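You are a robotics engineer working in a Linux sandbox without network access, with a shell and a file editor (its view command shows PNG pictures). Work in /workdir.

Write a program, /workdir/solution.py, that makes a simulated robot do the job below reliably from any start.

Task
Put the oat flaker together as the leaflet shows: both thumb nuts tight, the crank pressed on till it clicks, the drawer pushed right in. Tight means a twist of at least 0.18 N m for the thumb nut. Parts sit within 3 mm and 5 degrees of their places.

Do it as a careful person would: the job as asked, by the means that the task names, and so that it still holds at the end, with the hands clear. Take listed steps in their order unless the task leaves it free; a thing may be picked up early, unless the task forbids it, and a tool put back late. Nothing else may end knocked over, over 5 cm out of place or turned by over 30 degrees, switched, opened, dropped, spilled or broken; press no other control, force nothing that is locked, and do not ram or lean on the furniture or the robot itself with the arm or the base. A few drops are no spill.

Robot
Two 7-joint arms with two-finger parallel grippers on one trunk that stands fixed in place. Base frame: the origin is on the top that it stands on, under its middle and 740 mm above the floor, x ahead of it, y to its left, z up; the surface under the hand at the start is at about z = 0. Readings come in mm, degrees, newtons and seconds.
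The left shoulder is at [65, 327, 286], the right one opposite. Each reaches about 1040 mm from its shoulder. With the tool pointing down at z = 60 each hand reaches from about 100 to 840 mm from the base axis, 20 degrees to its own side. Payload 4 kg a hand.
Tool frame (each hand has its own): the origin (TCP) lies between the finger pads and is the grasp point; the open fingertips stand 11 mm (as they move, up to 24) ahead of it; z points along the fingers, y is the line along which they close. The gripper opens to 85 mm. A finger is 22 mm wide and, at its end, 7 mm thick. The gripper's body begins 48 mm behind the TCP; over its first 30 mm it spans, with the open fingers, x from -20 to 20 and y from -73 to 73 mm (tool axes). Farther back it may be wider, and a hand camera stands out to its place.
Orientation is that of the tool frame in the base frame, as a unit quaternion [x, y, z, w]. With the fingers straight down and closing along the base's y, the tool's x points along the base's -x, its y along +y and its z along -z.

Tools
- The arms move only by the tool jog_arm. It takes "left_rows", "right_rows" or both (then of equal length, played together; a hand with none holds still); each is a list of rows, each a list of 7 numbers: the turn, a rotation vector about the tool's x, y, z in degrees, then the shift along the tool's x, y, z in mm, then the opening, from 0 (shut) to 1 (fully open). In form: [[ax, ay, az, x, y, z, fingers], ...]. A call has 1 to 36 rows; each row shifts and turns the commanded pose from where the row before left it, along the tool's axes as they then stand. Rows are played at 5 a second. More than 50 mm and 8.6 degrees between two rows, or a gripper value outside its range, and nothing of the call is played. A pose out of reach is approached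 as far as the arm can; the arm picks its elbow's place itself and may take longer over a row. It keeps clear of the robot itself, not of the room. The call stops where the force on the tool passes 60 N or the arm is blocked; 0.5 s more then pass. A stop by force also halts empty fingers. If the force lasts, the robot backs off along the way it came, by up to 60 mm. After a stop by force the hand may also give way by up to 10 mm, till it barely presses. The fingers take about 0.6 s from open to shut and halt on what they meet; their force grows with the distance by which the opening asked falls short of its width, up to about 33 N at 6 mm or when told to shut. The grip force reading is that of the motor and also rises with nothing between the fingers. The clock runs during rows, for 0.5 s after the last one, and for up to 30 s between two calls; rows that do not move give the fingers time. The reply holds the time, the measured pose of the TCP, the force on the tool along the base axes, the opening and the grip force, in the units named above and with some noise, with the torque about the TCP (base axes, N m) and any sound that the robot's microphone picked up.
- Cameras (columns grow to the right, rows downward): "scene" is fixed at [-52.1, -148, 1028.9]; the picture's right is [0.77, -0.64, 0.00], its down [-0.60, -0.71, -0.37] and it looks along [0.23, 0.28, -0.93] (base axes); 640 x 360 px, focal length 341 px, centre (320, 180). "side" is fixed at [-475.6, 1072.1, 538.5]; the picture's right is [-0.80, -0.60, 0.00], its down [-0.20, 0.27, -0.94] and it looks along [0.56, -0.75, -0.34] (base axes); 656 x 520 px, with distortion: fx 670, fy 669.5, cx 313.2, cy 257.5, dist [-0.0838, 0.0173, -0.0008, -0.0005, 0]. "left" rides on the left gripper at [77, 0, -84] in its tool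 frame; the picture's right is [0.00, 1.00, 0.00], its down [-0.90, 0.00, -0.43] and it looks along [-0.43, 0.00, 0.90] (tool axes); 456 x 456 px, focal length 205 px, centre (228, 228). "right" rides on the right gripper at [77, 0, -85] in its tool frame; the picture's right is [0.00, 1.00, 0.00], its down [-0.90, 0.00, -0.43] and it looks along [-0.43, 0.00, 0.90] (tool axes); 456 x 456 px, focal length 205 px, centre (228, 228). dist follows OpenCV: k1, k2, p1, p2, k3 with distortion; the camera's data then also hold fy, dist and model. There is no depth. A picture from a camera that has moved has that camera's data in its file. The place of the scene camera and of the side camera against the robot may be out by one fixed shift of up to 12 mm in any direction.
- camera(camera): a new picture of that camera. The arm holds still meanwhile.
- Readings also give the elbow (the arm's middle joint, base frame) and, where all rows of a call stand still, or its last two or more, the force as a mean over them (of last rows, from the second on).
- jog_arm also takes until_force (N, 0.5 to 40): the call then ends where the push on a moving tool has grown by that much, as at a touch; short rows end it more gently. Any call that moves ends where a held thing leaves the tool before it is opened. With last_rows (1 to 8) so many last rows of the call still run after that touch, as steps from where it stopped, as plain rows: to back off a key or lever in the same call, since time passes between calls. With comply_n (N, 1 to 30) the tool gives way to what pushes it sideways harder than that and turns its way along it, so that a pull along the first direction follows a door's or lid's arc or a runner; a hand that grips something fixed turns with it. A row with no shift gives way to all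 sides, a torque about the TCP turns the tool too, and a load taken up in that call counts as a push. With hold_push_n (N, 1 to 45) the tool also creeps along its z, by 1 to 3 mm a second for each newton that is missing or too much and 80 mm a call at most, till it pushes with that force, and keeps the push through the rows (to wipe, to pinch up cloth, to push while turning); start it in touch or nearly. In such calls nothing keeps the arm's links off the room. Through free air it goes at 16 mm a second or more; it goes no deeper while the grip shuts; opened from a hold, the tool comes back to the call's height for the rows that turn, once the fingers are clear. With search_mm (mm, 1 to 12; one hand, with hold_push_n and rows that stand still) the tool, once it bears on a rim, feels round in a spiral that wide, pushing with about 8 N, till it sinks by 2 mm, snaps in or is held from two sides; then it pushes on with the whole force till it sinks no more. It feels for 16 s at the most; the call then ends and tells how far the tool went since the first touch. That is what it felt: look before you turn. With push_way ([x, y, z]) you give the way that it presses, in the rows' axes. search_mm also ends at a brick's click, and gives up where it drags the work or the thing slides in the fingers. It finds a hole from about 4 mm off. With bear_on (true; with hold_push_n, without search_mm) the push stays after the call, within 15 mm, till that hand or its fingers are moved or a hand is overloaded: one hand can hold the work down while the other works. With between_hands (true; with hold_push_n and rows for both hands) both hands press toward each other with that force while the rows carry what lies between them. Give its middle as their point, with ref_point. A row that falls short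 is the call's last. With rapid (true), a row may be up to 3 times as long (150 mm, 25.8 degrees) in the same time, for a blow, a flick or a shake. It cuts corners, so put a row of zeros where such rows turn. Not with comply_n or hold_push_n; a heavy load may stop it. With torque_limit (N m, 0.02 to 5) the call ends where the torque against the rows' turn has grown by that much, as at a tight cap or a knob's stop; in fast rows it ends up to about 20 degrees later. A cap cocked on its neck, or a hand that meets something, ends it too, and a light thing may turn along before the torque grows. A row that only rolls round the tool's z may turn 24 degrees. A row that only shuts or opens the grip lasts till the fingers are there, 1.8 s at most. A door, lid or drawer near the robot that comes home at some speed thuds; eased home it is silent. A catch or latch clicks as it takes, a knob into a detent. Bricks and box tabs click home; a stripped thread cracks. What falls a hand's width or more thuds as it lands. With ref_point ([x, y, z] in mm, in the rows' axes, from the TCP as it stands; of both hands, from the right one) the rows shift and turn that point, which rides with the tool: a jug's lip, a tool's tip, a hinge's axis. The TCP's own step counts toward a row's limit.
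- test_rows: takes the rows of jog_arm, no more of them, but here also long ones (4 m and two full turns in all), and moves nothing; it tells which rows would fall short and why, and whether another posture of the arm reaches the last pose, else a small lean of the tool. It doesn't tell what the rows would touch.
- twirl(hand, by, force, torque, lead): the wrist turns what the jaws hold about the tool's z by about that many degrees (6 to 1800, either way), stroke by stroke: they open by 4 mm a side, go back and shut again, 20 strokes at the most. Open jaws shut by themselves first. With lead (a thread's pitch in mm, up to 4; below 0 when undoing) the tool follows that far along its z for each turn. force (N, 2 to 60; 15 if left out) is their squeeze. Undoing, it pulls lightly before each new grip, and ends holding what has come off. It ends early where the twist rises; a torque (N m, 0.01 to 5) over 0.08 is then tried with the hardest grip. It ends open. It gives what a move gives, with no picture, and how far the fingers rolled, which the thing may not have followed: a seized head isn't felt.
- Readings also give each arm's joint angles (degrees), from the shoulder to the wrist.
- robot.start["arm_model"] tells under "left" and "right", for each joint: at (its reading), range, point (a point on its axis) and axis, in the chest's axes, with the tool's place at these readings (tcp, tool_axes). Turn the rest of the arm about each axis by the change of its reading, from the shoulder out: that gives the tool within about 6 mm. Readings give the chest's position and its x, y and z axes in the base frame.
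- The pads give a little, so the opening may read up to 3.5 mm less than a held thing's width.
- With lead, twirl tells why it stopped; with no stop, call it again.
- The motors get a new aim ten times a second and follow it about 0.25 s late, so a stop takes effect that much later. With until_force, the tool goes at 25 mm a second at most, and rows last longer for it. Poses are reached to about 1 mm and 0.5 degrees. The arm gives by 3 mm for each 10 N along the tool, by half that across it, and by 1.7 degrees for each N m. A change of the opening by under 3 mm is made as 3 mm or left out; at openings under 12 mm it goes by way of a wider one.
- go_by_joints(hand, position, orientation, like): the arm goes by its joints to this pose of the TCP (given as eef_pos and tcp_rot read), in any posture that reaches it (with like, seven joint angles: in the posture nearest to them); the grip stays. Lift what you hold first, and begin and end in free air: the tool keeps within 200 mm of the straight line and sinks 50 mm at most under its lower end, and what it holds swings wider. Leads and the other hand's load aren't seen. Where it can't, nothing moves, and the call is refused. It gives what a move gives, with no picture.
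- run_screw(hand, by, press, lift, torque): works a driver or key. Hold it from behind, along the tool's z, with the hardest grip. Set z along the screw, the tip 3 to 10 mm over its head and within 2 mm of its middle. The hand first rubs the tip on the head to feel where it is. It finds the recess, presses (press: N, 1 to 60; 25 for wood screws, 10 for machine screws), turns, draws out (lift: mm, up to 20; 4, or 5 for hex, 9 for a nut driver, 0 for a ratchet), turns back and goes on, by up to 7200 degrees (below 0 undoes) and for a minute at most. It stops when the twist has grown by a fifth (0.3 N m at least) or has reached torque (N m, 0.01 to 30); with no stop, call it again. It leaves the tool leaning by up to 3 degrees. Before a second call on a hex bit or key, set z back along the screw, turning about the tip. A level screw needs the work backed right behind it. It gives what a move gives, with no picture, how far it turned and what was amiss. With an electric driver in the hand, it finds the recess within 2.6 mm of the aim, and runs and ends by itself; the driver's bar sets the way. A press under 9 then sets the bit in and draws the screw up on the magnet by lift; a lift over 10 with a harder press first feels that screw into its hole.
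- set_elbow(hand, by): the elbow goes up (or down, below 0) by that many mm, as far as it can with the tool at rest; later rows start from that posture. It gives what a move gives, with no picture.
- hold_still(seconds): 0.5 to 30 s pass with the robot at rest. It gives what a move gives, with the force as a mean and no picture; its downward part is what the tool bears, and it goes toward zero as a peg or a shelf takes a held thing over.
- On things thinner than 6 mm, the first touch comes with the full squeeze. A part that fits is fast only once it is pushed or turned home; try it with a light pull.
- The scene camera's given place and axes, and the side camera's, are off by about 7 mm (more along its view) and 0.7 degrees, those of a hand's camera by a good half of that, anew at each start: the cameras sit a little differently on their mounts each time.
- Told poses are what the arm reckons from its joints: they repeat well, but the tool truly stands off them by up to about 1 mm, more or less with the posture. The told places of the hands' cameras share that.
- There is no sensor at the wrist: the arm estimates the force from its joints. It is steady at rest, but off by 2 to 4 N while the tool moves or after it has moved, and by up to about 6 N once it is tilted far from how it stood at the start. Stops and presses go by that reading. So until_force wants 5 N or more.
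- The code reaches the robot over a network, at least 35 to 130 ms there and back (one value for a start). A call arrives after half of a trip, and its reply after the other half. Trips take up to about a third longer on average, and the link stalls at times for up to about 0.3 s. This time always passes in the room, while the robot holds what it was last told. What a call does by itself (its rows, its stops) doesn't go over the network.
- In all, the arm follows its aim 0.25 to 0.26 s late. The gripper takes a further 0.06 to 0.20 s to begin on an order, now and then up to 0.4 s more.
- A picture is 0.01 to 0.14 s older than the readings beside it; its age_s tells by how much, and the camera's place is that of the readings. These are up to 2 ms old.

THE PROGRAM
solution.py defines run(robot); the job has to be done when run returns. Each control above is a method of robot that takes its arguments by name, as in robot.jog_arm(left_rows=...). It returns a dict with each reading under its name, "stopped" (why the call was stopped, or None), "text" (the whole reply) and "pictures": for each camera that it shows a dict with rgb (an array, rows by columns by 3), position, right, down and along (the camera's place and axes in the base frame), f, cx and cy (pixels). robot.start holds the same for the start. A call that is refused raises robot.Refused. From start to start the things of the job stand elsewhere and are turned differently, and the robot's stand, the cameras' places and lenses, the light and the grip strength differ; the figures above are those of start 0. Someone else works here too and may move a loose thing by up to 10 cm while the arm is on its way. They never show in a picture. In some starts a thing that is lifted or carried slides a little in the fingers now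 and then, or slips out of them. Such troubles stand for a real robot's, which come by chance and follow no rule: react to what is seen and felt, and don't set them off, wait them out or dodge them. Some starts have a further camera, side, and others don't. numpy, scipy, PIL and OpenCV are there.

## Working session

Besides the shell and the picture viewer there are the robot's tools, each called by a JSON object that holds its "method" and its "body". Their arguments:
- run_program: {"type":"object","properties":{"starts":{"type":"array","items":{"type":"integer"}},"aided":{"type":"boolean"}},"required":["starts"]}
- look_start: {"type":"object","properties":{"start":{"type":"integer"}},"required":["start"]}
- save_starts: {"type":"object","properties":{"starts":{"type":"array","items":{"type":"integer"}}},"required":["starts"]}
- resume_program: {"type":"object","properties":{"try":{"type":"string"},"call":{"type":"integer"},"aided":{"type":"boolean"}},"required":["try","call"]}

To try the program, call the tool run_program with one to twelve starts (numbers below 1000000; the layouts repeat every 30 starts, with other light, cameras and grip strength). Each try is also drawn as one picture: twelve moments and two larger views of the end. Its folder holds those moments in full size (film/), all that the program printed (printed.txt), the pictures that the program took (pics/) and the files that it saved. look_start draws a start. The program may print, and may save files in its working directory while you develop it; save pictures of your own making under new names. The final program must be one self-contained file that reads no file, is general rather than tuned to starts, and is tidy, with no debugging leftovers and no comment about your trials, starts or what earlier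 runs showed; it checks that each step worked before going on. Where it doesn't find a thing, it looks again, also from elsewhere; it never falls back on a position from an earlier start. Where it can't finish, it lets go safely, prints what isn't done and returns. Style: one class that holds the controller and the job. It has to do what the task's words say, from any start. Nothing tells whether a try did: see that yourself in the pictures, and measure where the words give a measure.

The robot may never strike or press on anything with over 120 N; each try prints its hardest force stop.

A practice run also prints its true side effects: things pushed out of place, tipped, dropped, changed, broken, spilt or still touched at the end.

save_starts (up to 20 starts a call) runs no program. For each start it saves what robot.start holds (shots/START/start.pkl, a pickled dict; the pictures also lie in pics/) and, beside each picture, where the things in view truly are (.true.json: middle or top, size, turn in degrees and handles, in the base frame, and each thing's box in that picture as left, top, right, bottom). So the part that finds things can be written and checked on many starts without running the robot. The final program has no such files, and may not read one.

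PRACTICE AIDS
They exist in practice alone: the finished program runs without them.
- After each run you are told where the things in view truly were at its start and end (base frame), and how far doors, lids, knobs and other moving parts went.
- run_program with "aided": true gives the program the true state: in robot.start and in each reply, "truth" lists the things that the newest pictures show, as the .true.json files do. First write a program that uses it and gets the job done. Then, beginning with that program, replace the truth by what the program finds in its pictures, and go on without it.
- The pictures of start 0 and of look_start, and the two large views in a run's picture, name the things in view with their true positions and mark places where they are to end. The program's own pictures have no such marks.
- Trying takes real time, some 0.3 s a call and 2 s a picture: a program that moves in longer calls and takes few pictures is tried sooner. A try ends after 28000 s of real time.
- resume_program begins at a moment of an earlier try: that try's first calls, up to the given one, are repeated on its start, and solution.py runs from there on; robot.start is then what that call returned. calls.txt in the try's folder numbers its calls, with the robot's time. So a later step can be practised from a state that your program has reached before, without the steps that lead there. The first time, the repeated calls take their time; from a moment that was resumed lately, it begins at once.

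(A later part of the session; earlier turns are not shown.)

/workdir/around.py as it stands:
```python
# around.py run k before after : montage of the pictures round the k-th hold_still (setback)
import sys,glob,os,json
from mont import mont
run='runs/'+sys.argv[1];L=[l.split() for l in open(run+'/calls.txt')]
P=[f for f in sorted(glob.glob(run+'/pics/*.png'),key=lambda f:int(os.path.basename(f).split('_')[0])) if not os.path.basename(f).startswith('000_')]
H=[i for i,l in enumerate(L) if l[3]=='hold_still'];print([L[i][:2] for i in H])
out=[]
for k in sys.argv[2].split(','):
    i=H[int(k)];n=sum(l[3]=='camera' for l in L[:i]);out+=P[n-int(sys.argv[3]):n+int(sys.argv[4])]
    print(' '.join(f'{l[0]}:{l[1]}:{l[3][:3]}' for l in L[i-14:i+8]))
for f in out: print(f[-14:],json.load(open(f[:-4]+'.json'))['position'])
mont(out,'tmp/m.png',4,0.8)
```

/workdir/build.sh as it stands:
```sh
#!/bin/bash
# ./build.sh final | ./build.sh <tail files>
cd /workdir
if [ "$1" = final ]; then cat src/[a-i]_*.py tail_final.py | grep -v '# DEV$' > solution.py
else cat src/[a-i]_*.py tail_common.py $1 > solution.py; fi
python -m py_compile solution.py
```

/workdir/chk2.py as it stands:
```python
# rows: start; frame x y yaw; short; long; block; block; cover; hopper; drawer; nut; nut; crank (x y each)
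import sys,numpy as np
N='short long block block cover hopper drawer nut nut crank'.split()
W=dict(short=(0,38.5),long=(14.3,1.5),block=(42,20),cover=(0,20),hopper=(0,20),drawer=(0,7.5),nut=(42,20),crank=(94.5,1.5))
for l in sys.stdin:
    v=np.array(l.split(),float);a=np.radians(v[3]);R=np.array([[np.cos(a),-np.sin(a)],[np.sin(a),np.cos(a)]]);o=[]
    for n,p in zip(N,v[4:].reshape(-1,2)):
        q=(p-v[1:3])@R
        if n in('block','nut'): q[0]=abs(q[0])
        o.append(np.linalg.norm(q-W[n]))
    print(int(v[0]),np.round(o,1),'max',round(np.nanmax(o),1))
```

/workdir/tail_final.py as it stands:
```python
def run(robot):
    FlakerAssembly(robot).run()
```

{"method": "resume_program", "body": {"try": "051_start320", "call": 491, "aided": true}}

```text
start 320: the program ran to its end; ended at 1360 s after 69 calls; force stops 0; side effects: none; picture: runs/052_start320/film.png
truly, at the start (base frame, mm): oat flaker frame middle [247.0, 284.0, 78.0], turned -73.0 degrees; short roller middle [276.0, 566.0, 28.0], turned 5.0 degrees; long roller middle [218.0, 546.0, 28.0], turned 5.0 degrees; bearing block middle [106.0, 482.0, 15.0], turned -171.0 degrees; bearing block middle [315.0, 458.0, 23.0], turned 32.0 degrees; roller cover middle [156.0, 545.0, 21.0], turned -85.0 degrees; oat hopper middle [7.0, -123.0, 39.0], turned -157.0 degrees; oat drawer middle [205.0, -173.0, 31.0], turned -175.0 degrees; thumb nut middle [190.0, -64.0, 17.0], turned -85.0 degrees; thumb nut middle [250.0, -59.0, 17.0], turned -85.0 degrees; flaker crank middle [305.0, -168.0, 19.0], turned -91.0 degrees; oat flaker leaflet middle [483.0, 468.0, 133.0], turned -76.0 degrees; roller board middle [221.0, 516.0, 16.0], turned -85.0 degrees; hopper board middle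 [256.0, -134.0, 9.0], turned -85.0 degrees
truly, at the end (base frame, mm): oat flaker frame middle [253.0, 282.0, 78.0], turned -54.0 degrees; short roller middle [284.0, 306.0, 100.0], turned 36.0 degrees; long roller middle [262.0, 273.0, 100.0], turned -144.0 degrees; bearing block middle [245.0, 329.0, 119.0], turned 126.0 degrees; bearing block middle [294.0, 260.0, 119.0], turned -54.0 degrees; roller cover middle [269.0, 293.0, 137.0], turned 126.0 degrees; oat hopper middle [270.0, 293.0, 171.0], turned -158.0 degrees; oat drawer middle [204.0, -173.0, 31.0], turned -175.0 degrees; thumb nut middle [294.0, 260.0, 148.0], turned -94.0 degrees; thumb nut middle [245.0, 328.0, 148.0], turned -126.0 degrees; flaker crank middle [309.0, 207.0, 70.0], turned 36.0 degrees; oat flaker leaflet middle [483.0, 468.0, 133.0], turned -76.0 degrees; roller board middle [219.0, 516.0, 16.0], turned -85.0 degrees; hopper board middle [256.0, -134.0, 9.0], turned -85.0 degrees
  frame [-2.1   3.45  0.47 -0.07 -0.05  1.08] 0.64 1314 [v4] err [-1.8 -1.1  0.4] tilt 0.2/0
  seat crank [1.53 0.29 0.81] 0.57 911 [v4] err [-1.9 -1.3 -0.4] tilt 90.3/90
  SWING 5.2 ([-1.3, -2.5, 0.0], 90)
  handle 22.3 0.0 [ 0.5 -0.5 -0.2]
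  handle 22.3 0.1 [-0.4 -0.7  0.1]
  handle 22.3 0.0 [ 1.2  0.6 -0.1]
  frame [ 0.26  0.29 -0.5  -0.02 -0.04  0.17] 0.62 1242 [v8] err [-1.5 -0.8 -0.1] tilt 0.2/0
  seat crank [ 1.33 -0.1   1.  ] 0.56 915 [v8] err [-0.8 -1.2 -0.9] tilt 89.9/90
  SWING 3.4 ([-1.5, -1.1, 0.0], 90)
  handle 22.3 0.1 [ 0.5 -0.1  0. ]
  handle 22.3 0.1 [-0.3 -1.3 -0.3]
  handle 22.3 0.1 [ 0.7 -0.5  1.2]
  frame [-0.05 -0.09  0.41 -0.01  0.01  0.05] 0.64 1249 [v12] err [-1.6 -0.9  0.3] tilt 0.2/0
  seat crank [1.42 0.44 0.62] 0.55 913 [v12] err [-1.9 -0.9 -0.4] tilt 90.3/90
end 0.7470754524288784 ([-0.9, -0.3, 0.0], 90)
```

```bash
cd /workdir && ./build.sh final && python lint.py; awk 'length>120' solution.py; grep -n "DEV\|truth\|pickle\|open(\|STATE" solution.py; grep -n "^import\|^from\|^class \|^def run" solution.py; diff tmp/final_v5.py solution.py; cp solution.py tmp/final_v6.py; rm -rf tmp/src_v6; cp -r src tmp/src_v6; ls runs | tail -4; free -m
```

```text
unused def __init__
unused method __init__
552:def is_open(view, uv):
567:    keep = is_open(view, uv) & (depth > 25) & (np.linalg.norm(run, axis=1) > 0.25 * view.f / depth)
794:    showing = [view for view in views if project(view, point)[1] > 60 and is_open(view, project(view, point)[0])]
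814:        pixels.append(sample(view.image, uv[None])[0, is_open(view, uv)])
5:import itertools
6:from types import SimpleNamespace as Rec
8:import cv2
9:import numpy as np
10:from numpy.linalg import inv
11:from scipy.spatial import ConvexHull
12:from scipy.spatial.transform import Rotation
891:class Trouble(Exception):
918:class FlakerAssembly:
2040:def run(robot):
226a227
> CRANK_HANDLE, HANDLE_WIDTH = (50, 0, -55), 22.0
910c911
< TOLERANCE = 2.5
---
> TOLERANCE, MOST_SWING = 2.5, 2.5
1819c1820
<         return {"nut": self.screw_down, "crank": self.push_crank, "drawer": self.push_drawer}.get(seat.kind)
---
>         return {"nut": self.screw_down, "crank": self.finish_crank, "drawer": self.push_drawer}.get(seat.kind)
1917,1919c1918
<         """Presses the hanging crank home with the shut fingertips, if it has not clicked or still stands out."""
<         if self.clicked and short < 0.7 * TOLERANCE:
<             return
---
>         """Presses the hanging crank home with the shut fingertips."""
1925a1925,1951
> 
>     def straighten_crank(self, seat):
>         """Rocks the crank a little, its handle loose between the fingers, and leaves it hanging straight down."""
>         T = self.in_frame(seat.pose) @ pose(CRANK_HANDLE, turn(Y, 10) @ turn(Z, 180) @ POINTING_DOWN)
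>         above, wide = shifted(T, 50 * Z), HANDLE_WIDTH + 36
>         if self.misgivings("right", T) > 3 or not self.posture("right", T) or self.hand_room([T, above], wide) < 2:
>             return
>         self.failed_poses.append(("right", T))
>         self.use("right")
>         self.set_fingers("right", wide)
>         self.travel("right", above)
>         self.feel_to("right", T)
>         self.set_fingers("right", HANDLE_WIDTH + 1)
>         for aside in (10, -10, 0):
>             self.feel_to("right", T @ pose(aside * Y), 2.5)
>         self.set_fingers("right", wide)
>         self.feel_to("right", above)
>         self.failed_poses.pop()
> 
>     def finish_crank(self, seat, short):
>         """Presses the crank once more if it has not clicked or still stands out, and sees that it hangs straight."""
>         if not self.clicked or short > 0.7 * TOLERANCE:
>             self.push_crank(seat, short)
>         for _ in range(2):
>             if angle_between(self.things[seat.name].pose[:3, 2], Z) > MOST_SWING:
>                 self.straighten_crank(seat)
>                 self.inspect(seat)
051_start314
051_start320
051_start323
052_start320
               total        used        free      shared  buff/cache   available
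Mem:            3984         356        3663          13         176        3628
Swap:              0           0           0
```

{"method": "run_program", "body": {"starts": [330,331,332,333,334,335,336,337,338,350], "aided": false}}

```text
start 330: the program ran to its end; ended at 1132 s after 460 calls; force stops 0; side effects: none; picture: runs/053_start330/film.png
truly, at the start (base frame, mm): oat flaker frame middle [305.0, 166.0, 78.0], turned -93.0 degrees; short roller middle [282.0, 444.0, 28.0], turned 7.0 degrees; long roller middle [224.0, 422.0, 28.0], turned 7.0 degrees; bearing block middle [170.0, 311.0, 23.0], turned -108.0 degrees; bearing block middle [243.0, 20.0, 15.0], turned -47.0 degrees; roller cover middle [163.0, 418.0, 21.0], turned -83.0 degrees; oat hopper middle [409.0, -3.0, 39.0], turned -139.0 degrees; oat drawer middle [194.0, -264.0, 31.0], turned 173.0 degrees; thumb nut middle [202.0, -154.0, 17.0], turned -97.0 degrees; thumb nut middle [261.0, -161.0, 17.0], turned -97.0 degrees; flaker crank middle [294.0, -279.0, 19.0], turned -102.0 degrees; oat flaker leaflet middle [523.0, 330.0, 133.0], turned -82.0 degrees; hopper board middle [253.0, -236.0, 9.0], turned -97.0 degrees; roller board middle [228.0, 391.0, 16.0], turned -83.0 degrees
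truly, at the end (base frame, mm): oat flaker frame middle [305.0, 166.0, 78.0], turned -93.0 degrees; short roller middle [343.0, 164.0, 100.0], turned -3.0 degrees; long roller middle [306.0, 153.0, 100.0], turned 177.0 degrees; bearing block middle [328.0, 207.0, 119.0], turned -93.0 degrees; bearing block middle [323.0, 123.0, 119.0], turned -92.0 degrees; roller cover middle [326.0, 166.0, 137.0], turned -93.0 degrees; oat hopper middle [325.0, 165.0, 171.0], turned -138.0 degrees; oat drawer middle [312.0, 164.0, 37.0], turned -93.0 degrees; thumb nut middle [327.0, 207.0, 148.0], turned -26.0 degrees; thumb nut middle [323.0, 123.0, 148.0], turned -48.0 degrees; flaker crank middle [301.0, 72.0, 70.0], turned -3.0 degrees; arepa press lid middle [492.0, 935.0, 330.0], turned to 110.0 degrees (shut 0.0, open 110.0); arepa press middle [322.0, 931.0, 180.0], turned -89.0 degrees; roller board middle [228.0, 391.0, 16.0], turned -83.0 degrees; dish cloth middle [83.0, 897.0, 162.0], its own corners [[4.0, 964.0, 161.0], [5.0, 961.0, 163.0], [156.0, 964.0, 162.0], [155.0, 965.0, 161.0]], 52% lying open
truly, parts that move: arepa press lid turns from 0 (shut) to 110 (open) degrees: 110 at the start, 110 to 110 on the way, 110 at the end
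The oat flaker is assembled.

start 331: the program ran to its end; ended at 1335 s after 556 calls; force stops 0; side effects: none; picture: runs/053_start331/film.png
truly, at the start (base frame, mm): oat flaker frame middle [263.0, 30.0, 78.0], turned -101.0 degrees; short roller middle [291.0, 328.0, 28.0], turned -6.0 degrees; long roller middle [230.0, 320.0, 28.0], turned -6.0 degrees; bearing block middle [173.0, 217.0, 23.0], turned -96.0 degrees; bearing block middle [378.0, 171.0, 15.0], turned -149.0 degrees; roller cover middle [170.0, 331.0, 21.0], turned -96.0 degrees; oat hopper middle [217.0, -121.0, 39.0], turned -94.0 degrees; oat drawer middle [169.0, -414.0, 31.0], turned 175.0 degrees; thumb nut middle [174.0, -304.0, 17.0], turned -95.0 degrees; thumb nut middle [234.0, -310.0, 17.0], turned -95.0 degrees; flaker crank middle [270.0, -426.0, 19.0], turned -100.0 degrees; oat flaker leaflet middle [526.0, 158.0, 133.0], turned -92.0 degrees; roller board middle [228.0, 290.0, 16.0], turned -96.0 degrees; hopper board middle [227.0, -384.0, 9.0], turned -95.0 degrees
truly, at the end (base frame, mm): oat flaker frame middle [268.0, 33.0, 78.0], turned -110.0 degrees; short roller middle [303.0, 20.0, 100.0], turned -20.0 degrees; long roller middle [265.0, 21.0, 100.0], turned 160.0 degrees; bearing block middle [301.0, 67.0, 119.0], turned -110.0 degrees; bearing block middle [272.0, -13.0, 119.0], turned -110.0 degrees; roller cover middle [286.0, 27.0, 137.0], turned -110.0 degrees; oat hopper middle [286.0, 27.0, 171.0], turned -114.0 degrees; oat drawer middle [275.0, 31.0, 37.0], turned -110.0 degrees; thumb nut middle [272.0, -13.0, 148.0], turned -134.0 degrees; thumb nut middle [301.0, 66.0, 148.0], turned -125.0 degrees; flaker crank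 middle [238.0, -55.0, 70.0], turned -20.0 degrees; arepa press lid middle [514.0, 816.0, 330.0], turned to 110.0 degrees (shut 0.0, open 110.0); arepa press middle [344.0, 819.0, 180.0], turned -91.0 degrees; hopper board middle [227.0, -384.0, 9.0], turned -95.0 degrees
truly, parts that move: arepa press lid turns from 0 (shut) to 110 (open) degrees: 110 at the start, 110 to 110 on the way, 110 at the end
The oat flaker is assembled.

start 332: the program ran to its end; ended at 1224 s after 501 calls; force stops 0; side effects: none; picture: runs/053_start332/film.png
truly, at the start (base frame, mm): oat flaker frame middle [320.0, 114.0, 78.0], turned -102.0 degrees; short roller middle [348.0, 404.0, 28.0], turned 3.0 degrees; long roller middle [288.0, 387.0, 28.0], turned 3.0 degrees; bearing block middle [247.0, 277.0, 23.0], turned -87.0 degrees; bearing block middle [400.0, 304.0, 19.0], turned -110.0 degrees; roller cover middle [227.0, 389.0, 21.0], turned -87.0 degrees; oat hopper middle [416.0, -75.0, 39.0], turned 46.0 degrees; oat drawer middle [244.0, -340.0, 31.0], turned -174.0 degrees; thumb nut middle [227.0, -231.0, 17.0], turned -84.0 degrees; thumb nut middle [287.0, -225.0, 17.0], turned -84.0 degrees; flaker crank middle [345.0, -332.0, 19.0], turned -89.0 degrees; oat flaker leaflet middle [556.0, 245.0, 133.0], turned -89.0 degrees; hopper board middle [295.0, -299.0, 9.0], turned -84.0 degrees; roller board middle [290.0, 357.0, 16.0], turned -87.0 degrees
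truly, at the end (base frame, mm): oat flaker frame middle [320.0, 115.0, 78.0], turned -102.0 degrees; short roller middle [358.0, 108.0, 100.0], turned -12.0 degrees; long roller middle [319.0, 102.0, 100.0], turned 168.0 degrees; bearing block middle [348.0, 152.0, 119.0], turned -102.0 degrees; bearing block middle [331.0, 70.0, 119.0], turned -102.0 degrees; roller cover middle [340.0, 111.0, 137.0], turned -102.0 degrees; oat hopper middle [339.0, 111.0, 171.0], turned 68.0 degrees; oat drawer middle [327.0, 112.0, 37.0], turned -102.0 degrees; thumb nut middle [349.0, 152.0, 148.0], turned 10.0 degrees; thumb nut middle [331.0, 69.0, 148.0], turned -22.0 degrees; flaker crank middle [302.0, 23.0, 70.0], turned -12.0 degrees; dish cloth middle [126.0, 864.0, 162.0], its own corners [[47.0, 931.0, 161.0], [48.0, 927.0, 163.0], [199.0, 932.0, 162.0], [198.0, 933.0, 161.0]], 52% lying open; arepa press middle [366.0, 900.0, 180.0], turned -88.0 degrees; arepa press lid middle [535.0, 905.0, 330.0], turned to 110.0 degrees (shut 0.0, open 110.0)
truly, parts that move: arepa press lid turns from 0 (shut) to 110 (open) degrees: 110 at the start, 110 to 110 on the way, 110 at the end
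Setback with the hopper: the hopper is not where it was
The oat flaker is assembled.

start 333: the program ran to its end; ended at 2432 s after 1034 calls; force stops 0; side effects: none; picture: runs/053_start333/film.png
truly, at the start (base frame, mm): oat flaker frame middle [300.0, 95.0, 78.0], turned -78.0 degrees; short roller middle [339.0, 383.0, 28.0], turned 0.0 degrees; long roller middle [279.0, 368.0, 28.0], turned 0.0 degrees; bearing block middle [233.0, 259.0, 23.0], turned -90.0 degrees; bearing block middle [454.0, 150.0, 15.0], turned -173.0 degrees; roller cover middle [218.0, 372.0, 21.0], turned -90.0 degrees; oat hopper middle [407.0, -40.0, 39.0], turned 121.0 degrees; oat drawer middle [269.0, -362.0, 31.0], turned -177.0 degrees; thumb nut middle [258.0, -253.0, 17.0], turned -87.0 degrees; thumb nut middle [318.0, -250.0, 17.0], turned -87.0 degrees; flaker crank middle [370.0, -360.0, 19.0], turned -92.0 degrees; oat flaker leaflet middle [587.0, 282.0, 133.0], turned -89.0 degrees; hopper board middle [322.0, -325.0, 9.0], turned -87.0 degrees; roller board middle [280.0, 338.0, 16.0], turned -90.0 degrees
truly, at the end (base frame, mm): oat flaker frame middle [300.0, 96.0, 78.0], turned -78.0 degrees; short roller middle [337.0, 104.0, 100.0], turned 12.0 degrees; long roller middle [304.0, 83.0, 100.0], turned -168.0 degrees; bearing block middle [329.0, 58.0, 119.0], turned -79.0 degrees; bearing block middle [311.0, 141.0, 119.0], turned 102.0 degrees; roller cover middle [320.0, 101.0, 137.0], turned -79.0 degrees; oat hopper middle [319.0, 100.0, 171.0], turned 162.0 degrees; oat drawer middle [307.0, 98.0, 37.0], turned -78.0 degrees; thumb nut middle [328.0, 59.0, 148.0], turned -71.0 degrees; thumb nut middle [311.0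, 141.0, 148.0], turned 7.0 degrees; flaker crank middle [320.0, 4.0, 70.0], turned 12.0 degrees; arepa press middle [361.0, 874.0, 180.0], turned -87.0 degrees
truly, parts that move: arepa press lid turns from 0 (shut) to 110 (open) degrees: 110 at the start, 110 to 110 on the way, 110 at the end
Setback with the right nut: the right nut slipped out of the fingers
Setback with the right nut: the right nut is not where it was
Setback with the right nut: the right nut is not on its seat
Setback with the right nut: the right nut is nowhere to be seen
Setback with the right nut: the right nut is nowhere to be seen
Setback with the right nut: the right nut is nowhere to be seen
Setback with the right nut: the right nut is nowhere to be seen
Setback with the right nut: the right nut is nowhere to be seen
Setback with the right nut: the right nut is not where it was
Setback with the crank: the crank is not where it was
The oat flaker is assembled.

start 334: the program ran to its end; ended at 1261 s after 492 calls; force stops 0; side effects: none; picture: runs/053_start334/film.png
truly, at the start (base frame, mm): oat flaker frame middle [307.0, 77.0, 78.0], turned -96.0 degrees; short roller middle [387.0, 359.0, 28.0], turned -3.0 degrees; long roller middle [327.0, 348.0, 28.0], turned -3.0 degrees; bearing block middle [244.0, 277.0, 23.0], turned 90.0 degrees; bearing block middle [462.0, 375.0, 15.0], turned 9.0 degrees; roller cover middle [266.0, 356.0, 21.0], turned -93.0 degrees; oat hopper middle [519.0, -60.0, 39.0], turned -66.0 degrees; oat drawer middle [211.0, -362.0, 31.0], turned 177.0 degrees; thumb nut middle [213.0, -252.0, 17.0], turned -93.0 degrees; thumb nut middle [272.0, -255.0, 17.0], turned -93.0 degrees; flaker crank middle [312.0, -371.0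, 19.0], turned -99.0 degrees; oat flaker leaflet middle [602.0, 210.0, 133.0], turned -94.0 degrees; roller board middle [325.0, 318.0, 16.0], turned -93.0 degrees; hopper board middle [268.0, -330.0, 9.0], turned -93.0 degrees
truly, at the end (base frame, mm): oat flaker frame middle [308.0, 80.0, 78.0], turned -95.0 degrees; short roller middle [347.0, 76.0, 100.0], turned -5.0 degrees; long roller middle [309.0, 67.0, 100.0], turned 175.0 degrees; bearing block middle [324.0, 36.0, 119.0], turned 85.0 degrees; bearing block middle [332.0, 120.0, 119.0], turned -95.0 degrees; roller cover middle [329.0, 79.0, 137.0], turned -95.0 degrees; oat hopper middle [329.0, 78.0, 171.0], turned -41.0 degrees; oat drawer middle [316.0, 80.0, 37.0], turned -95.0 degrees; thumb nut middle [332.0, 120.0, 148.0], turned 10.0 degrees; thumb nut middle [324.0, 36.0, 148.0], turned -22.0 degrees; flaker crank middle [301.0, -13.0, 70.0], turned -5.0 degrees; dish cloth middle [196.0, 842.0, 162.0], its own corners [[123.0, 916.0, 161.0], [123.0, 912.0, 163.0], [274.0, 904.0, 162.0], [273.0, 905.0, 161.0]], 52% lying open; arepa press middle [438.0, 857.0, 180.0], turned -93.0 degrees
The oat flaker is assembled.

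start 335: the program ran to its end; ended at 1208 s after 490 calls; force stops 0; side effects: none; picture: runs/053_start335/film.png
truly, at the start (base frame, mm): oat flaker frame middle [332.0, 60.0, 78.0], turned -106.0 degrees; short roller middle [371.0, 365.0, 28.0], turned -6.0 degrees; long roller middle [310.0, 357.0, 28.0], turned -6.0 degrees; bearing block middle [253.0, 253.0, 23.0], turned -96.0 degrees; bearing block middle [456.0, 407.0, 15.0], turned -153.0 degrees; roller cover middle [250.0, 367.0, 21.0], turned -96.0 degrees; oat hopper middle [247.0, -483.0, 39.0], turned 13.0 degrees; oat drawer middle [244.0, -369.0, 31.0], turned 180.0 degrees; thumb nut middle [239.0, -259.0, 17.0], turned -90.0 degrees; thumb nut middle [299.0, -259.0, 17.0], turned -90.0 degrees; flaker crank middle [345.0, -372.0, 19.0], turned -96.0 degrees; oat flaker leaflet middle [601.0, 260.0, 133.0], turned -88.0 degrees; hopper board middle [299.0, -334.0, 9.0], turned -90.0 degrees; roller board middle [308.0, 326.0, 16.0], turned -96.0 degrees
truly, at the end (base frame, mm): oat flaker frame middle [332.0, 60.0, 78.0], turned -106.0 degrees; short roller middle [370.0, 51.0, 100.0], turned -15.0 degrees; long roller middle [330.0, 48.0, 100.0], turned 164.0 degrees; bearing block middle [362.0, 95.0, 119.0], turned -105.0 degrees; bearing block middle [340.0, 15.0, 119.0], turned 74.0 degrees; roller cover middle [352.0, 56.0, 137.0], turned -106.0 degrees; oat hopper middle [352.0, 55.0, 171.0], turned 31.0 degrees; oat drawer middle [339.0, 58.0, 37.0], turned -105.0 degrees; thumb nut middle [340.0, 15.0, 148.0], turned -30.0 degrees; thumb nut middle [363.0, 96.0, 148.0], turned -4.0 degrees; flaker crank middle [309.0, -30.0, 70.0], turned -16.0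 degrees
The oat flaker is assembled.

start 336: the program ran to its end; ended at 2639 s after 1165 calls; force stops 0; side effects: none; picture: runs/053_start336/film.png
truly, at the start (base frame, mm): oat flaker frame middle [306.0, 125.0, 78.0], turned -101.0 degrees; short roller middle [362.0, 400.0, 28.0], turned 5.0 degrees; long roller middle [304.0, 380.0, 28.0], turned 5.0 degrees; bearing block middle [228.0, 268.0, 23.0], turned 72.0 degrees; bearing block middle [429.0, 503.0, 15.0], turned -68.0 degrees; roller cover middle [242.0, 379.0, 21.0], turned -85.0 degrees; oat hopper middle [551.0, -2.0, 39.0], turned -68.0 degrees; oat drawer middle [295.0, -339.0, 31.0], turned 176.0 degrees; thumb nut middle [297.0, -229.0, 17.0], turned -94.0 degrees; thumb nut middle [356.0, -232.0, 17.0], turned -94.0 degrees; flaker crank middle [395.0, -348.0, 19.0], turned -99.0 degrees; oat flaker leaflet middle [604.0, 284.0, 133.0], turned -86.0 degrees; roller board middle [307.0, 350.0, 16.0], turned -85.0 degrees; hopper board middle [352.0, -307.0, 9.0], turned -94.0 degrees
truly, at the end (base frame, mm): oat flaker frame middle [306.0, 125.0, 78.0], turned -101.0 degrees; short roller middle [344.0, 118.0, 100.0], turned -11.0 degrees; long roller middle [305.0, 110.0, 100.0], turned -12.0 degrees; bearing block middle [335.0, 162.0, 119.0], turned 79.0 degrees; bearing block middle [317.0, 80.0, 119.0], turned -102.0 degrees; roller cover middle [326.0, 121.0, 137.0], turned -101.0 degrees; oat hopper middle [551.0, -2.0, 39.0], turned -68.0 degrees; oat drawer middle [295.0, -339.0, 31.0], turned 176.0 degrees; thumb nut middle [764.0, -201.0, 14.0], turned -8.0 degrees; thumb nut middle [334.0, 162.0, 148.0], turned -30.0 degrees; flaker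 crank middle [395.0, -348.0, 19.0], turned -99.0 degrees
Setback with the right nut: the right nut slipped out of the fingers
Setback with the right nut: the right nut slipped out of the fingers
Setback with the right nut: the right nut is nowhere to be seen
Setback with the right nut: the right nut is nowhere to be seen
Setback with the right nut: the right nut is nowhere to be seen
Setback with the right nut: the right nut is not where it was
Setback with the right nut: the right nut is nowhere to be seen
Setback with the right nut: the right nut is nowhere to be seen
Setback with the right nut: the right nut is not where it was
Setback with the right nut: the right nut is nowhere to be seen
Setback with the right nut: the right nut is nowhere to be seen
Setback with the right nut: the fingers missed the right nut
Setback with the right nut: the right nut is not where it was
Setback with the right nut: the right nut is nowhere to be seen
Setback with the right nut: the right nut is nowhere to be seen
Stopped: the right nut could not be fitted. Not done: right nut, hopper, crank, drawer.

start 337: the program ran to its end; ended at 1228 s after 507 calls; force stops 0; side effects: none; picture: runs/053_start337/film.png
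truly, at the start (base frame, mm): oat flaker frame middle [316.0, 51.0, 78.0], turned -87.0 degrees; short roller middle [347.0, 337.0, 28.0], turned 6.0 degrees; long roller middle [289.0, 317.0, 28.0], turned 6.0 degrees; bearing block middle [240.0, 197.0, 23.0], turned 89.0 degrees; bearing block middle [383.0, 232.0, 23.0], turned -72.0 degrees; roller cover middle [227.0, 314.0, 21.0], turned -84.0 degrees; oat hopper middle [427.0, -70.0, 39.0], turned 94.0 degrees; oat drawer middle [291.0, -403.0, 31.0], turned -174.0 degrees; thumb nut middle [274.0, -294.0, 17.0], turned -84.0 degrees; thumb nut middle [334.0, -288.0, 17.0], turned -84.0 degrees; flaker crank middle [392.0, -395.0, 19.0], turned -89.0 degrees; oat flaker leaflet middle [584.0, 204.0, 133.0], turned -85.0 degrees; hopper board middle [342.0, -362.0, 9.0], turned -84.0 degrees; roller board middle [293.0, 286.0, 16.0], turned -84.0 degrees
truly, at the end (base frame, mm): oat flaker frame middle [317.0, 53.0, 78.0], turned -86.0 degrees; short roller middle [355.0, 56.0, 100.0], turned 4.0 degrees; long roller middle [320.0, 41.0, 100.0], turned -176.0 degrees; bearing block middle [340.0, 12.0, 119.0], turned 94.0 degrees; bearing block middle [334.0, 97.0, 119.0], turned -86.0 degrees; roller cover middle [338.0, 55.0, 137.0], turned -86.0 degrees; oat hopper middle [337.0, 56.0, 171.0], turned 94.0 degrees; oat drawer middle [325.0, 52.0, 37.0], turned -86.0 degrees; thumb nut middle [340.0, 13.0, 148.0], turned -93.0 degrees; thumb nut middle [334.0, 97.0, 148.0], turned -98.0 degrees; flaker crank middle [325.0, -40.0, 70.0], turned 4.0 degrees
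Setback with the crank: the crank slipped out of the fingers
The oat flaker is assembled.

start 338: the program ran to its end; ended at 1656 s after 657 calls; force stops 0; side effects: none; picture: runs/053_start338/film.png
truly, at the start (base frame, mm): oat flaker frame middle [326.0, 68.0, 78.0], turned -81.0 degrees; short roller middle [363.0, 379.0, 28.0], turned -1.0 degrees; long roller middle [303.0, 367.0, 28.0], turned -1.0 degrees; bearing block middle [254.0, 259.0, 23.0], turned -91.0 degrees; bearing block middle [234.0, -52.0, 15.0], turned 104.0 degrees; roller cover middle [242.0, 372.0, 21.0], turned -91.0 degrees; oat hopper middle [444.0, -456.0, 39.0], turned -165.0 degrees; oat drawer middle [248.0, -305.0, 31.0], turned 169.0 degrees; thumb nut middle [264.0, -196.0, 17.0], turned -101.0 degrees; thumb nut middle [323.0, -207.0, 17.0], turned -101.0 degrees; flaker crank middle [347.0, -327.0, 19.0], turned -106.0 degrees; oat flaker leaflet middle [546.0, 217.0, 133.0], turned -90.0 degrees; hopper board middle [309.0, -281.0, 9.0], turned -101.0 degrees
truly, at the end (base frame, mm): oat flaker frame middle [326.0, 69.0, 78.0], turned -81.0 degrees; short roller middle [364.0, 74.0, 100.0], turned 8.0 degrees; long roller middle [330.0, 56.0, 100.0], turned -171.0 degrees; bearing block middle [339.0, 113.0, 119.0], turned -82.0 degrees; bearing block middle [352.0, 30.0, 119.0], turned 98.0 degrees; roller cover middle [346.0, 71.0, 137.0], turned -81.0 degrees; oat hopper middle [346.0, 71.0, 171.0], turned -36.0 degrees; oat drawer middle [333.0, 70.0, 37.0], turned -81.0 degrees; thumb nut middle [339.0, 113.0, 148.0], turned -40.0 degrees; thumb nut middle [352.0, 30.0, 148.0], turned -57.0 degrees; flaker crank middle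 [343.0, -23.0, 70.0], turned 9.0 degrees; dish cloth middle [148.0, 839.0, 162.0], its own corners [[70.0, 908.0, 161.0], [70.0, 904.0, 163.0], [222.0, 906.0, 162.0], [221.0, 907.0, 161.0]], 52% lying open; arepa press middle [388.0, 872.0, 180.0], turned -89.0 degrees; arepa press lid middle [558.0, 875.0, 330.0], turned to 110.0 degrees (shut 0.0, open 110.0)
truly, parts that move: arepa press lid turns from 0 (shut) to 110 (open) degrees: 110 at the start, 110 to 110 on the way, 110 at the end
Setback with the right block: the right block is not where it was
Setback with the cover: the cover slipped out of the fingers
The oat flaker is assembled.

start 350: the program ran to its end; ended at 1519 s after 652 calls; force stops 0; side effects: none; picture: runs/053_start350/film.png
truly, at the start (base frame, mm): oat flaker frame middle [247.0, 284.0, 78.0], turned -73.0 degrees; short roller middle [276.0, 566.0, 28.0], turned 5.0 degrees; long roller middle [218.0, 546.0, 28.0], turned 5.0 degrees; bearing block middle [106.0, 482.0, 15.0], turned -171.0 degrees; bearing block middle [315.0, 458.0, 23.0], turned 32.0 degrees; roller cover middle [156.0, 545.0, 21.0], turned -85.0 degrees; oat hopper middle [7.0, -123.0, 39.0], turned -157.0 degrees; oat drawer middle [205.0, -173.0, 31.0], turned -175.0 degrees; thumb nut middle [190.0, -64.0, 17.0], turned -85.0 degrees; thumb nut middle [250.0, -59.0, 17.0], turned -85.0 degrees; flaker crank middle [305.0, -168.0, 19.0], turned -91.0 degrees; oat flaker leaflet middle [483.0, 468.0, 133.0], turned -76.0 degrees; hopper board middle [256.0, -134.0, 9.0], turned -85.0 degrees; roller board middle [221.0, 516.0, 16.0], turned -85.0 degrees
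truly, at the end (base frame, mm): oat flaker frame middle [256.0, 280.0, 78.0], turned -54.0 degrees; short roller middle [287.0, 303.0, 100.0], turned 36.0 degrees; long roller middle [264.0, 270.0, 100.0], turned -144.0 degrees; bearing block middle [248.0, 325.0, 119.0], turned 126.0 degrees; bearing block middle [297.0, 257.0, 119.0], turned -54.0 degrees; roller cover middle [272.0, 291.0, 137.0], turned 126.0 degrees; oat hopper middle [271.0, 291.0, 171.0], turned -147.0 degrees; oat drawer middle [261.0, 285.0, 37.0], turned -54.0 degrees; thumb nut middle [296.0, 257.0, 148.0], turned -90.0 degrees; thumb nut middle [247.0, 326.0, 148.0], turned -122.0 degrees; flaker crank middle [311.0, 204.0, 70.0], turned 36.0 degrees; oat flaker leaflet middle [483.0, 468.0, 133.0], turned -76.0 degrees; roller board middle [220.0, 516.0, 16.0], turned -85.0 degrees
Looking again: the frame is nowhere to be seen
Setback with the hopper: the hopper is not where it was
Setback with the crank: the crank is not where it was
The oat flaker is assembled.
```

```bash
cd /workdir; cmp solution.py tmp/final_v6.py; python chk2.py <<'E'
330 305 166 -93 343 164 306 153 328 207 323 123 326 166 325 165 312 164 327 207 323 123 301 72
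331 268 33 -110 303 20 265 21 301 67 272 -13 286 27 286 27 275 31 272 -13 301 66 238 -55
332 320 115 -102 358 108 319 102 348 152 331 70 340 111 339 111 327 112 349 152 331 69 302 23
333 300 96 -78 337 104 304 83 329 58 311 141 320 101 319 100 307 98 328 59 311 141 320 4
334 308 80 -95 347 76 309 67 324 36 332 120 329 79 329 78 316 80 332 120 324 36 301 -13
335 332 60 -106 370 51 330 48 362 95 340 15 352 56 352 55 339 58 340 15 363 96 309 -30
337 317 53 -86 355 56 320 41 340 12 334 97 338 55 337 56 325 52 340 13 334 97 325 -40
338 326 69 -81 364 74 330 56 339 113 352 30 346 71 346 71 333 70 339 113 352 30 343 -23
350 256 280 -54 287 303 264 270 248 325 297 257 272 291 271 291 261 285 296 257 247 326 311 204
E
python around.py 053_start336 0,1 2 4; cat src/d_find.py; cat replay.py
```

```text
330 [0.4 1.4 0.8 0.2 1.5 0.1 1.7 0.2 0.2 0.7] max 1.7
331 [1.2 2.  1.4 0.5 1.2 1.2 0.6 0.5 0.4 1.6] max 2.0
332 [1.1 1.4 0.3 0.3 0.5 0.6 1.5 0.7 0.8 0.8] max 1.5
333 [0.7 0.8 1.3 0.3 0.9 0.6 0.6 0.3 0.3 1.1] max 1.3
334 [0.9 1.6 0.5 0.4 1.3 1.1 0.8 0.4 0.5 1.3] max 1.6
335 [1.9 2.2 0.8 1.  1.7 0.9 0.2 1.  1.2 2. ] max 2.2
337 [0.5 2.2 0.5 0.7 1.2 1.6 1.6 0.5 0.7 1.2] max 2.2
338 [1.  0.9 0.6 0.7 1.2 1.2 0.4 0.6 0.7 1.3] max 1.3
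350 [0.4 1.8 0.9 0.8 0.8 1.4 1.2 1.2 0.6 1.8] max 1.8
[['285', '668.8'], ['312', '718.6'], ['379', '848.8'], ['440', '1010.6'], ['493', '1107.3'], ['558', '1261.5'], ['634', '1440.2'], ['690', '1551.3'], ['749', '1668.9'], ['825', '1853.7'], ['881', '1966.2'], ['948', '2134.7'], ['1032', '2363.1'], ['1103', '2505.6'], ['1161', '2628.9'], ['1163', '2634.0']]
271:649.1:jog 272:649.2:cam 273:650.2:tes 274:654.2:jog 275:654.3:cam 276:656.7:jog 277:656.8:cam 278:658.1:jog 279:660.5:jog 280:662.1:jog 281:663.3:jog 282:663.5:tes 283:665.1:jog 284:666.7:jog 285:668.8:hol 286:671.8:jog 287:672.0:tes 288:675.5:jog 289:677.4:jog 290:677.4:cam 291:677.6:tes 292:680.4:jog
298:686.7:jog 299:686.8:cam 300:699.6:tes 301:703.8:jog 302:703.9:cam 303:706.1:jog 304:706.2:cam 305:707.9:jog 306:710.5:jog 307:712.1:jog 308:713.3:jog 309:713.5:tes 310:715.1:jog 311:716.5:jog 312:718.6:hol 313:721.6:jog 314:721.7:tes 315:725.6:jog 316:727.5:jog 317:727.6:cam 318:727.7:tes 319:730.7:jog
/310_right.png [366.3, -165.8, 191.7]
/312_right.png [366.3, -165.5, 151.8]
/325_right.png [205.3, -141.8, 261.1]
/329_right.png [317.0, -70.5, 261.7]
/332_right.png [397.7, -175.7, 261.4]
/335_right.png [291.5, -264.6, 261.1]
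/338_right.png [397.1, -206.3, 132.8]
/340_right.png [396.5, -206.7, 93.7]
/354_right.png [261.9, -259.5, 261.5]
/357_right.png [368.3, -170.2, 261.3]
/360_right.png [287.1, -64.8, 260.8]
/363_right.png [175.5, -136.7, 261.1]
# ---------------------------------------------------------------- finding things

def make_chart(views, low, high, cell):
    """A top-down chart of the room between two corners (x, y); its levels are drawn as needed."""
    size = tuple(int(n) for n in (np.subtract(high, low) / cell)[::-1])
    return Rec(views=views, low=np.array(low, float), cell=cell, size=size, levels={},
               images=[cv2.GaussianBlur(view.image, (0, 0), 0.2 * cell) for view in views])


def chart_level(chart, level):
    """The edges so many cells over the table, as far as the pictures agree on them; rows run along x."""
    if level not in chart.levels:
        to_room = np.array([[0, chart.cell, chart.low[0]], [chart.cell, 0, chart.low[1]],
                            [0, 0, level * chart.cell], [0, 0, 1]])
        columns, rows = np.arange(chart.size[0], dtype=np.float32), np.arange(chart.size[1], dtype=np.float32)[:, None]
        total, count = np.zeros((*chart.size[::-1], 2), np.float32), np.float32(0.3)
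        for view, image in zip(chart.views, chart.images):
            lens = np.array([[view.f, 0, view.centre[0]], [0, view.f, view.centre[1]], [0, 0, 1]])
            H = lens @ (inv(view.pose) @ to_room)[:3]
            shown = cv2.warpPerspective(view.free.astype(np.uint8), H, chart.size, flags=cv2.WARP_INVERSE_MAP)
            depth = np.float32(H[2, 0]) * columns + np.float32(H[2, 1]) * rows + np.float32(H[2, 2])
            weight = (cv2.erode(shown, None) & (depth > 60)) * (400 / np.maximum(depth, 250)) ** 2
            if weight.any():
                flat = cv2.warpPerspective(image, H, chart.size, flags=cv2.WARP_INVERSE_MAP | cv2.INTER_LINEAR)
                total += edge_field(flat) * weight[..., None]
                count = count + weight
        field = cv2.GaussianBlur(total / (count + 0 * columns + 0 * rows)[..., None], (0, 0), 0.7)
        chart.levels[level] = cv2.split(field)
    return chart.levels[level]


def sightings(kind, lie, chart, floor, count):
    """The likeliest poses (score, pose) of a part that lies in a given way on a top at height floor."""
    T = resting(kind, lie, np.array([0, 0, floor]), 0)
    points, tangents = outline(SHAPES[kind], place(inv(T), (1, 1, 3000)))
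    points, tangents = place(T, points), tangents @ T[:3, :3].T
    level = np.flatnonzero(abs(tangents[:, 2]) < 0.85)
    level = level[np.linspace(0, len(level) - 1, min(len(level), 70)).astype(int)]
    points, doubled = points[level], 2 * np.radians([heading(t[[1, 0]]) + 90 for t in tangents[level]])
    lengthwise = np.cos(doubled) > 0
    group_sizes = np.float32([(~lengthwise).sum(), lengthwise.sum()])
    reach = int(np.linalg.norm(points[:, :2], axis=1).max() / chart.cell) + 2
    levels = (points[:, 2] / chart.cell).round().astype(int)
    planes = {k: [np.pad(plane, reach) for plane in chart_level(chart, k)] for k in set(levels)}
    width, height = chart.size
    best, best_yaw = np.zeros((height, width), np.float32), np.zeros((height, width), np.float32)
    for yaw in np.arange(0, lie.period, min(15, 130 / reach)):
        cells = (place(spin(Z, yaw), points)[:, :2] / chart.cell).round().astype(int) + reach
        sums = np.zeros((2, height, width), np.float32)
        for (i, j), k, angle, group in zip(cells, levels, doubled - 2 * np.radians(yaw), lengthwise):
            for plane, share in zip(planes[k], (np.cos(angle), np.sin(angle))):
                cv2.scaleAdd(plane[i:i + height, j:j + width], share, sums[int(group)], sums[int(group)])
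        shares = np.maximum(sums, 0) / np.maximum(group_sizes, 1)[:, None, None]
        score = shares[0] + shares[1] if group_sizes.min() < 4 else 2 * np.sqrt(shares[0] * shares[1])
        best_yaw[score > best] = yaw
        best = np.maximum(best, score)
    found = []
    for _ in range(count):
        i, j = np.unravel_index(np.argmax(best), best.shape)
        spot = np.r_[chart.low + chart.cell * np.array([i, j]), floor]
        found.append((float(best[i, j]), resting(kind, lie, spot, best_yaw[i, j])))
        cv2.circle(best, (int(j), int(i)), min(reach // 2 + 2, int(20 / chart.cell) + 1), 0, -1)
    return found


def nearest_views(views, point, count=5):
    """The closest of the views that show a point."""
    showing = [view for view in views if project(view, point)[1] > 60 and is_open(view, project(view, point)[0])]
    return sorted(showing, key=lambda view: np.linalg.norm(view.pose[:3, 3] - point))[:count]


def overlap(a, b):
    """Whether two things would take up the same room."""
    if np.linalg.norm(middle(a.kind, a.pose) - middle(b.kind, b.pose)) > radius(a.kind) + radius(b.kind):
        return False
    for one, other in ((a, b), (b, a)):
        inner = place(inv(other.pose) @ one.pose, SHAPES[one.kind].inner)
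        if (clearance(SHAPES[other.kind].body, inner) < -1).mean() > 0.1:
            return True
    return False


def tint(kind, T, views):
    """The colour that the pictures show at a thing's place: redness, blueness and brightness, as logarithms."""
    pixels = []
    for view in views:
        uv = project(view, place(T, SHAPES[kind].inner))[0]
        pixels.append(sample(view.image, uv[None])[0, is_open(view, uv)])
    red, green, blue = np.log(np.vstack(pixels + [(100, 100, 100)]) + 12).T
    return np.mean([red - green, blue - green, (red + green + blue) / 3], axis=1)


def off_colour(seen, usual):
    """How far a colour is from a part's usual one; light and viewpoint account for up to about 1."""
    play = 0.17 + 0.23 * np.linalg.norm(usual[:2])
    return np.linalg.norm((seen - usual) / (play, play, 1.3))


def screens(things, T):
    """The things that may hide something at T, as fit() takes them."""
    return [(SHAPES[t.kind], t.pose, 0.3) for t in things if level_distance(t.pose[:, 3], T[:, 3]) < 190]


def rated(kind, seen, views, others):
    """A fit with its score weighed by how much of the thing is in sight, and by its telling detail.

    Large things are sought before the cameras' mounts are known, so each picture gets some play.
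    """
    seen.kind = kind
    if radius(kind) > 100:
        singly = [fit(SHAPES[kind], seen.pose, [view], (3, 3, 3, 0.2, 0.2, 0.4), (3, 2, 1.2, 1), others)
                  for view in views]
        seen.score = sum(f.score * f.count for f in singly) / max(sum(f.count for f in singly), 1)
    screened = max(sum(len(edges_in_view(SHAPES[kind], seen.pose, view)[0]) for view in views) - seen.count, 0)
    seen.score -= max(seen.score - 0.3, 0) * (screened / (screened + seen.count + 1)) ** 2
    seen.score *= min(seen.count / max(60, 1.5 * radius(kind)), 1)
    if kind in MARKS:
        mark = fit(MARKS[kind], seen.pose, views, [0.2] * 6, (1.5, 1), [(SHAPES[kind], seen.pose, 0.6), *others])
        if mark.count >= 12:
            seen.score = 0.7 * seen.score + 0.3 * min(mark.score, seen.score + 0.1)
    return seen


def examine(kind, T, views, others, slack):
    """Refines and rates a pose at which a thing may be lying."""
    return rated(kind, refine(SHAPES[kind], T, views, (4, 4, 0.7, 0.4, 0.4, 3), others, slack), views, others)


def examine_tipped(seen, views, others):
    """The same sighting, or a clearly better one in which the part is propped up on something."""
    centre = middle(seen.kind, seen.pose)
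    tips = [pose(centre) @ spin(axis, 9) @ pose(-centre) @ seen.pose for axis in (0 * X, X, -X, Y, -Y)]
    fits = [fit(SHAPES[seen.kind], T, views, (4, 4, 4, 7, 7, 4), (4, 3, 2, 1.5, 1.2, 1), others) for T in tips]
    best = rated(seen.kind, max(fits, key=lambda f: f.score), views, others)
    best.score -= 0.06
    return best if best.score > seen.score else seen


def search(kind, chart, floors, things, guesses=(), colour=None):
    """The sightings of a kind of thing that leave room for the known things and have its colour, best first."""
    count = max(30 // (len(RESTS[kind]) * len(floors)), 6) * (1 if colour is None else 8)
    found = [s for lie in RESTS[kind] for floor in floors for s in sightings(kind, lie, chart, floor, count)]
    poses = [T for _, T in sorted(found, key=lambda s: -s[0])]

    def setting(T):
        return nearest_views(chart.views, middle(kind, T)), screens(things, T)

    def plausible(T):
        if colour is not None and off_colour(tint(kind, T, setting(T)[0]), colour) > 1.2:
            return False
        return not any(overlap(Rec(kind=kind, pose=T), thing) for thing in things)

    poses = list(itertools.islice(filter(plausible, poses), 24))
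    if kind in END_FOR_END:
        poses += [T @ END_FOR_END[kind] for T in poses[:6]]
    seen = [examine(kind, T, *setting(T), 1.5 * chart.cell) for T in [*guesses, *poses] if len(setting(T)[0]) > 1]
    seen.sort(key=lambda s: -s.score)
    if radius(kind) < 100:
        seen[:4] = [examine_tipped(s, *setting(s.pose)) for s in seen[:4]]
    return sorted((s for s in seen if plausible(s.pose)), key=lambda s: -s.score)


# offline replay of get_bearings from the pictures of a run: replay(run, layout) -> job
from off import *
import os
def replay(run,layout):
    j=job(layout);truth=j.things;j.things={}
    pics=[]
    for f in sorted(glob.glob(f'/workdir/runs/{run}/pics/*.json'),key=lambda f:int(os.path.basename(f).split('_')[0])):
        n,h=os.path.basename(f)[:-5].split('_')[:2]
        if h in HANDS and int(n)>0: d=json.load(open(f));d['file']=f[:-5]+'.png';d['hand']=h;pics.append(d)
    j.error=lambda k,T:''
    def look_from(hand,eye,azimuth,lean):
        R=turn(Z,azimuth)@turn(Y,CAMERA_LEAN-lean)@POINTING_DOWN;T=pose(np.subtract(eye,R@CAMERA_PLACE),R)
        if not j.posture(hand,T) or j.hand_room([T],FULL_OPENING)<20: return None
        for d in pics[:3]:
            if d['hand']==hand and np.linalg.norm(np.subtract(d['position'],eye))<14:
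                del pics[:pics.index(d)+1]
                d['rgb']=cv2.imread(d['file'])[...,::-1].copy()
                j.ask=lambda *a,**k:{'pictures':{hand:d}};j.tool=lambda h:T
                return j.snap(hand)
        print('no picture for',hand,eye);return None
    j.look_from=look_from
    j.get_bearings(0);del j.tool,j.ask
    return j,truth
if __name__=='__main__':
    j,truth=replay(sys.argv[1],int(sys.argv[2]))
    pickle.dump({n:vars(t) for n,t in j.things.items()},open(f'/workdir/tmp/things_{sys.argv[1]}.pkl','wb'))
    for n,t in j.things.items(): print(n,t.pose[:3,3],round(heading(t.pose[:3,0])),round(t.score,2))
    for n,t in truth.items(): print('TRUE',n,t.pose[:3,3],round(heading(t.pose[:3,0])))
    print(j.drawer_effort(j.things['frame'].pose));t0=time.time();o=j.plan_frame_shift();print(o and gap(j.things['frame'].pose,o.goal),time.time()-t0)
```

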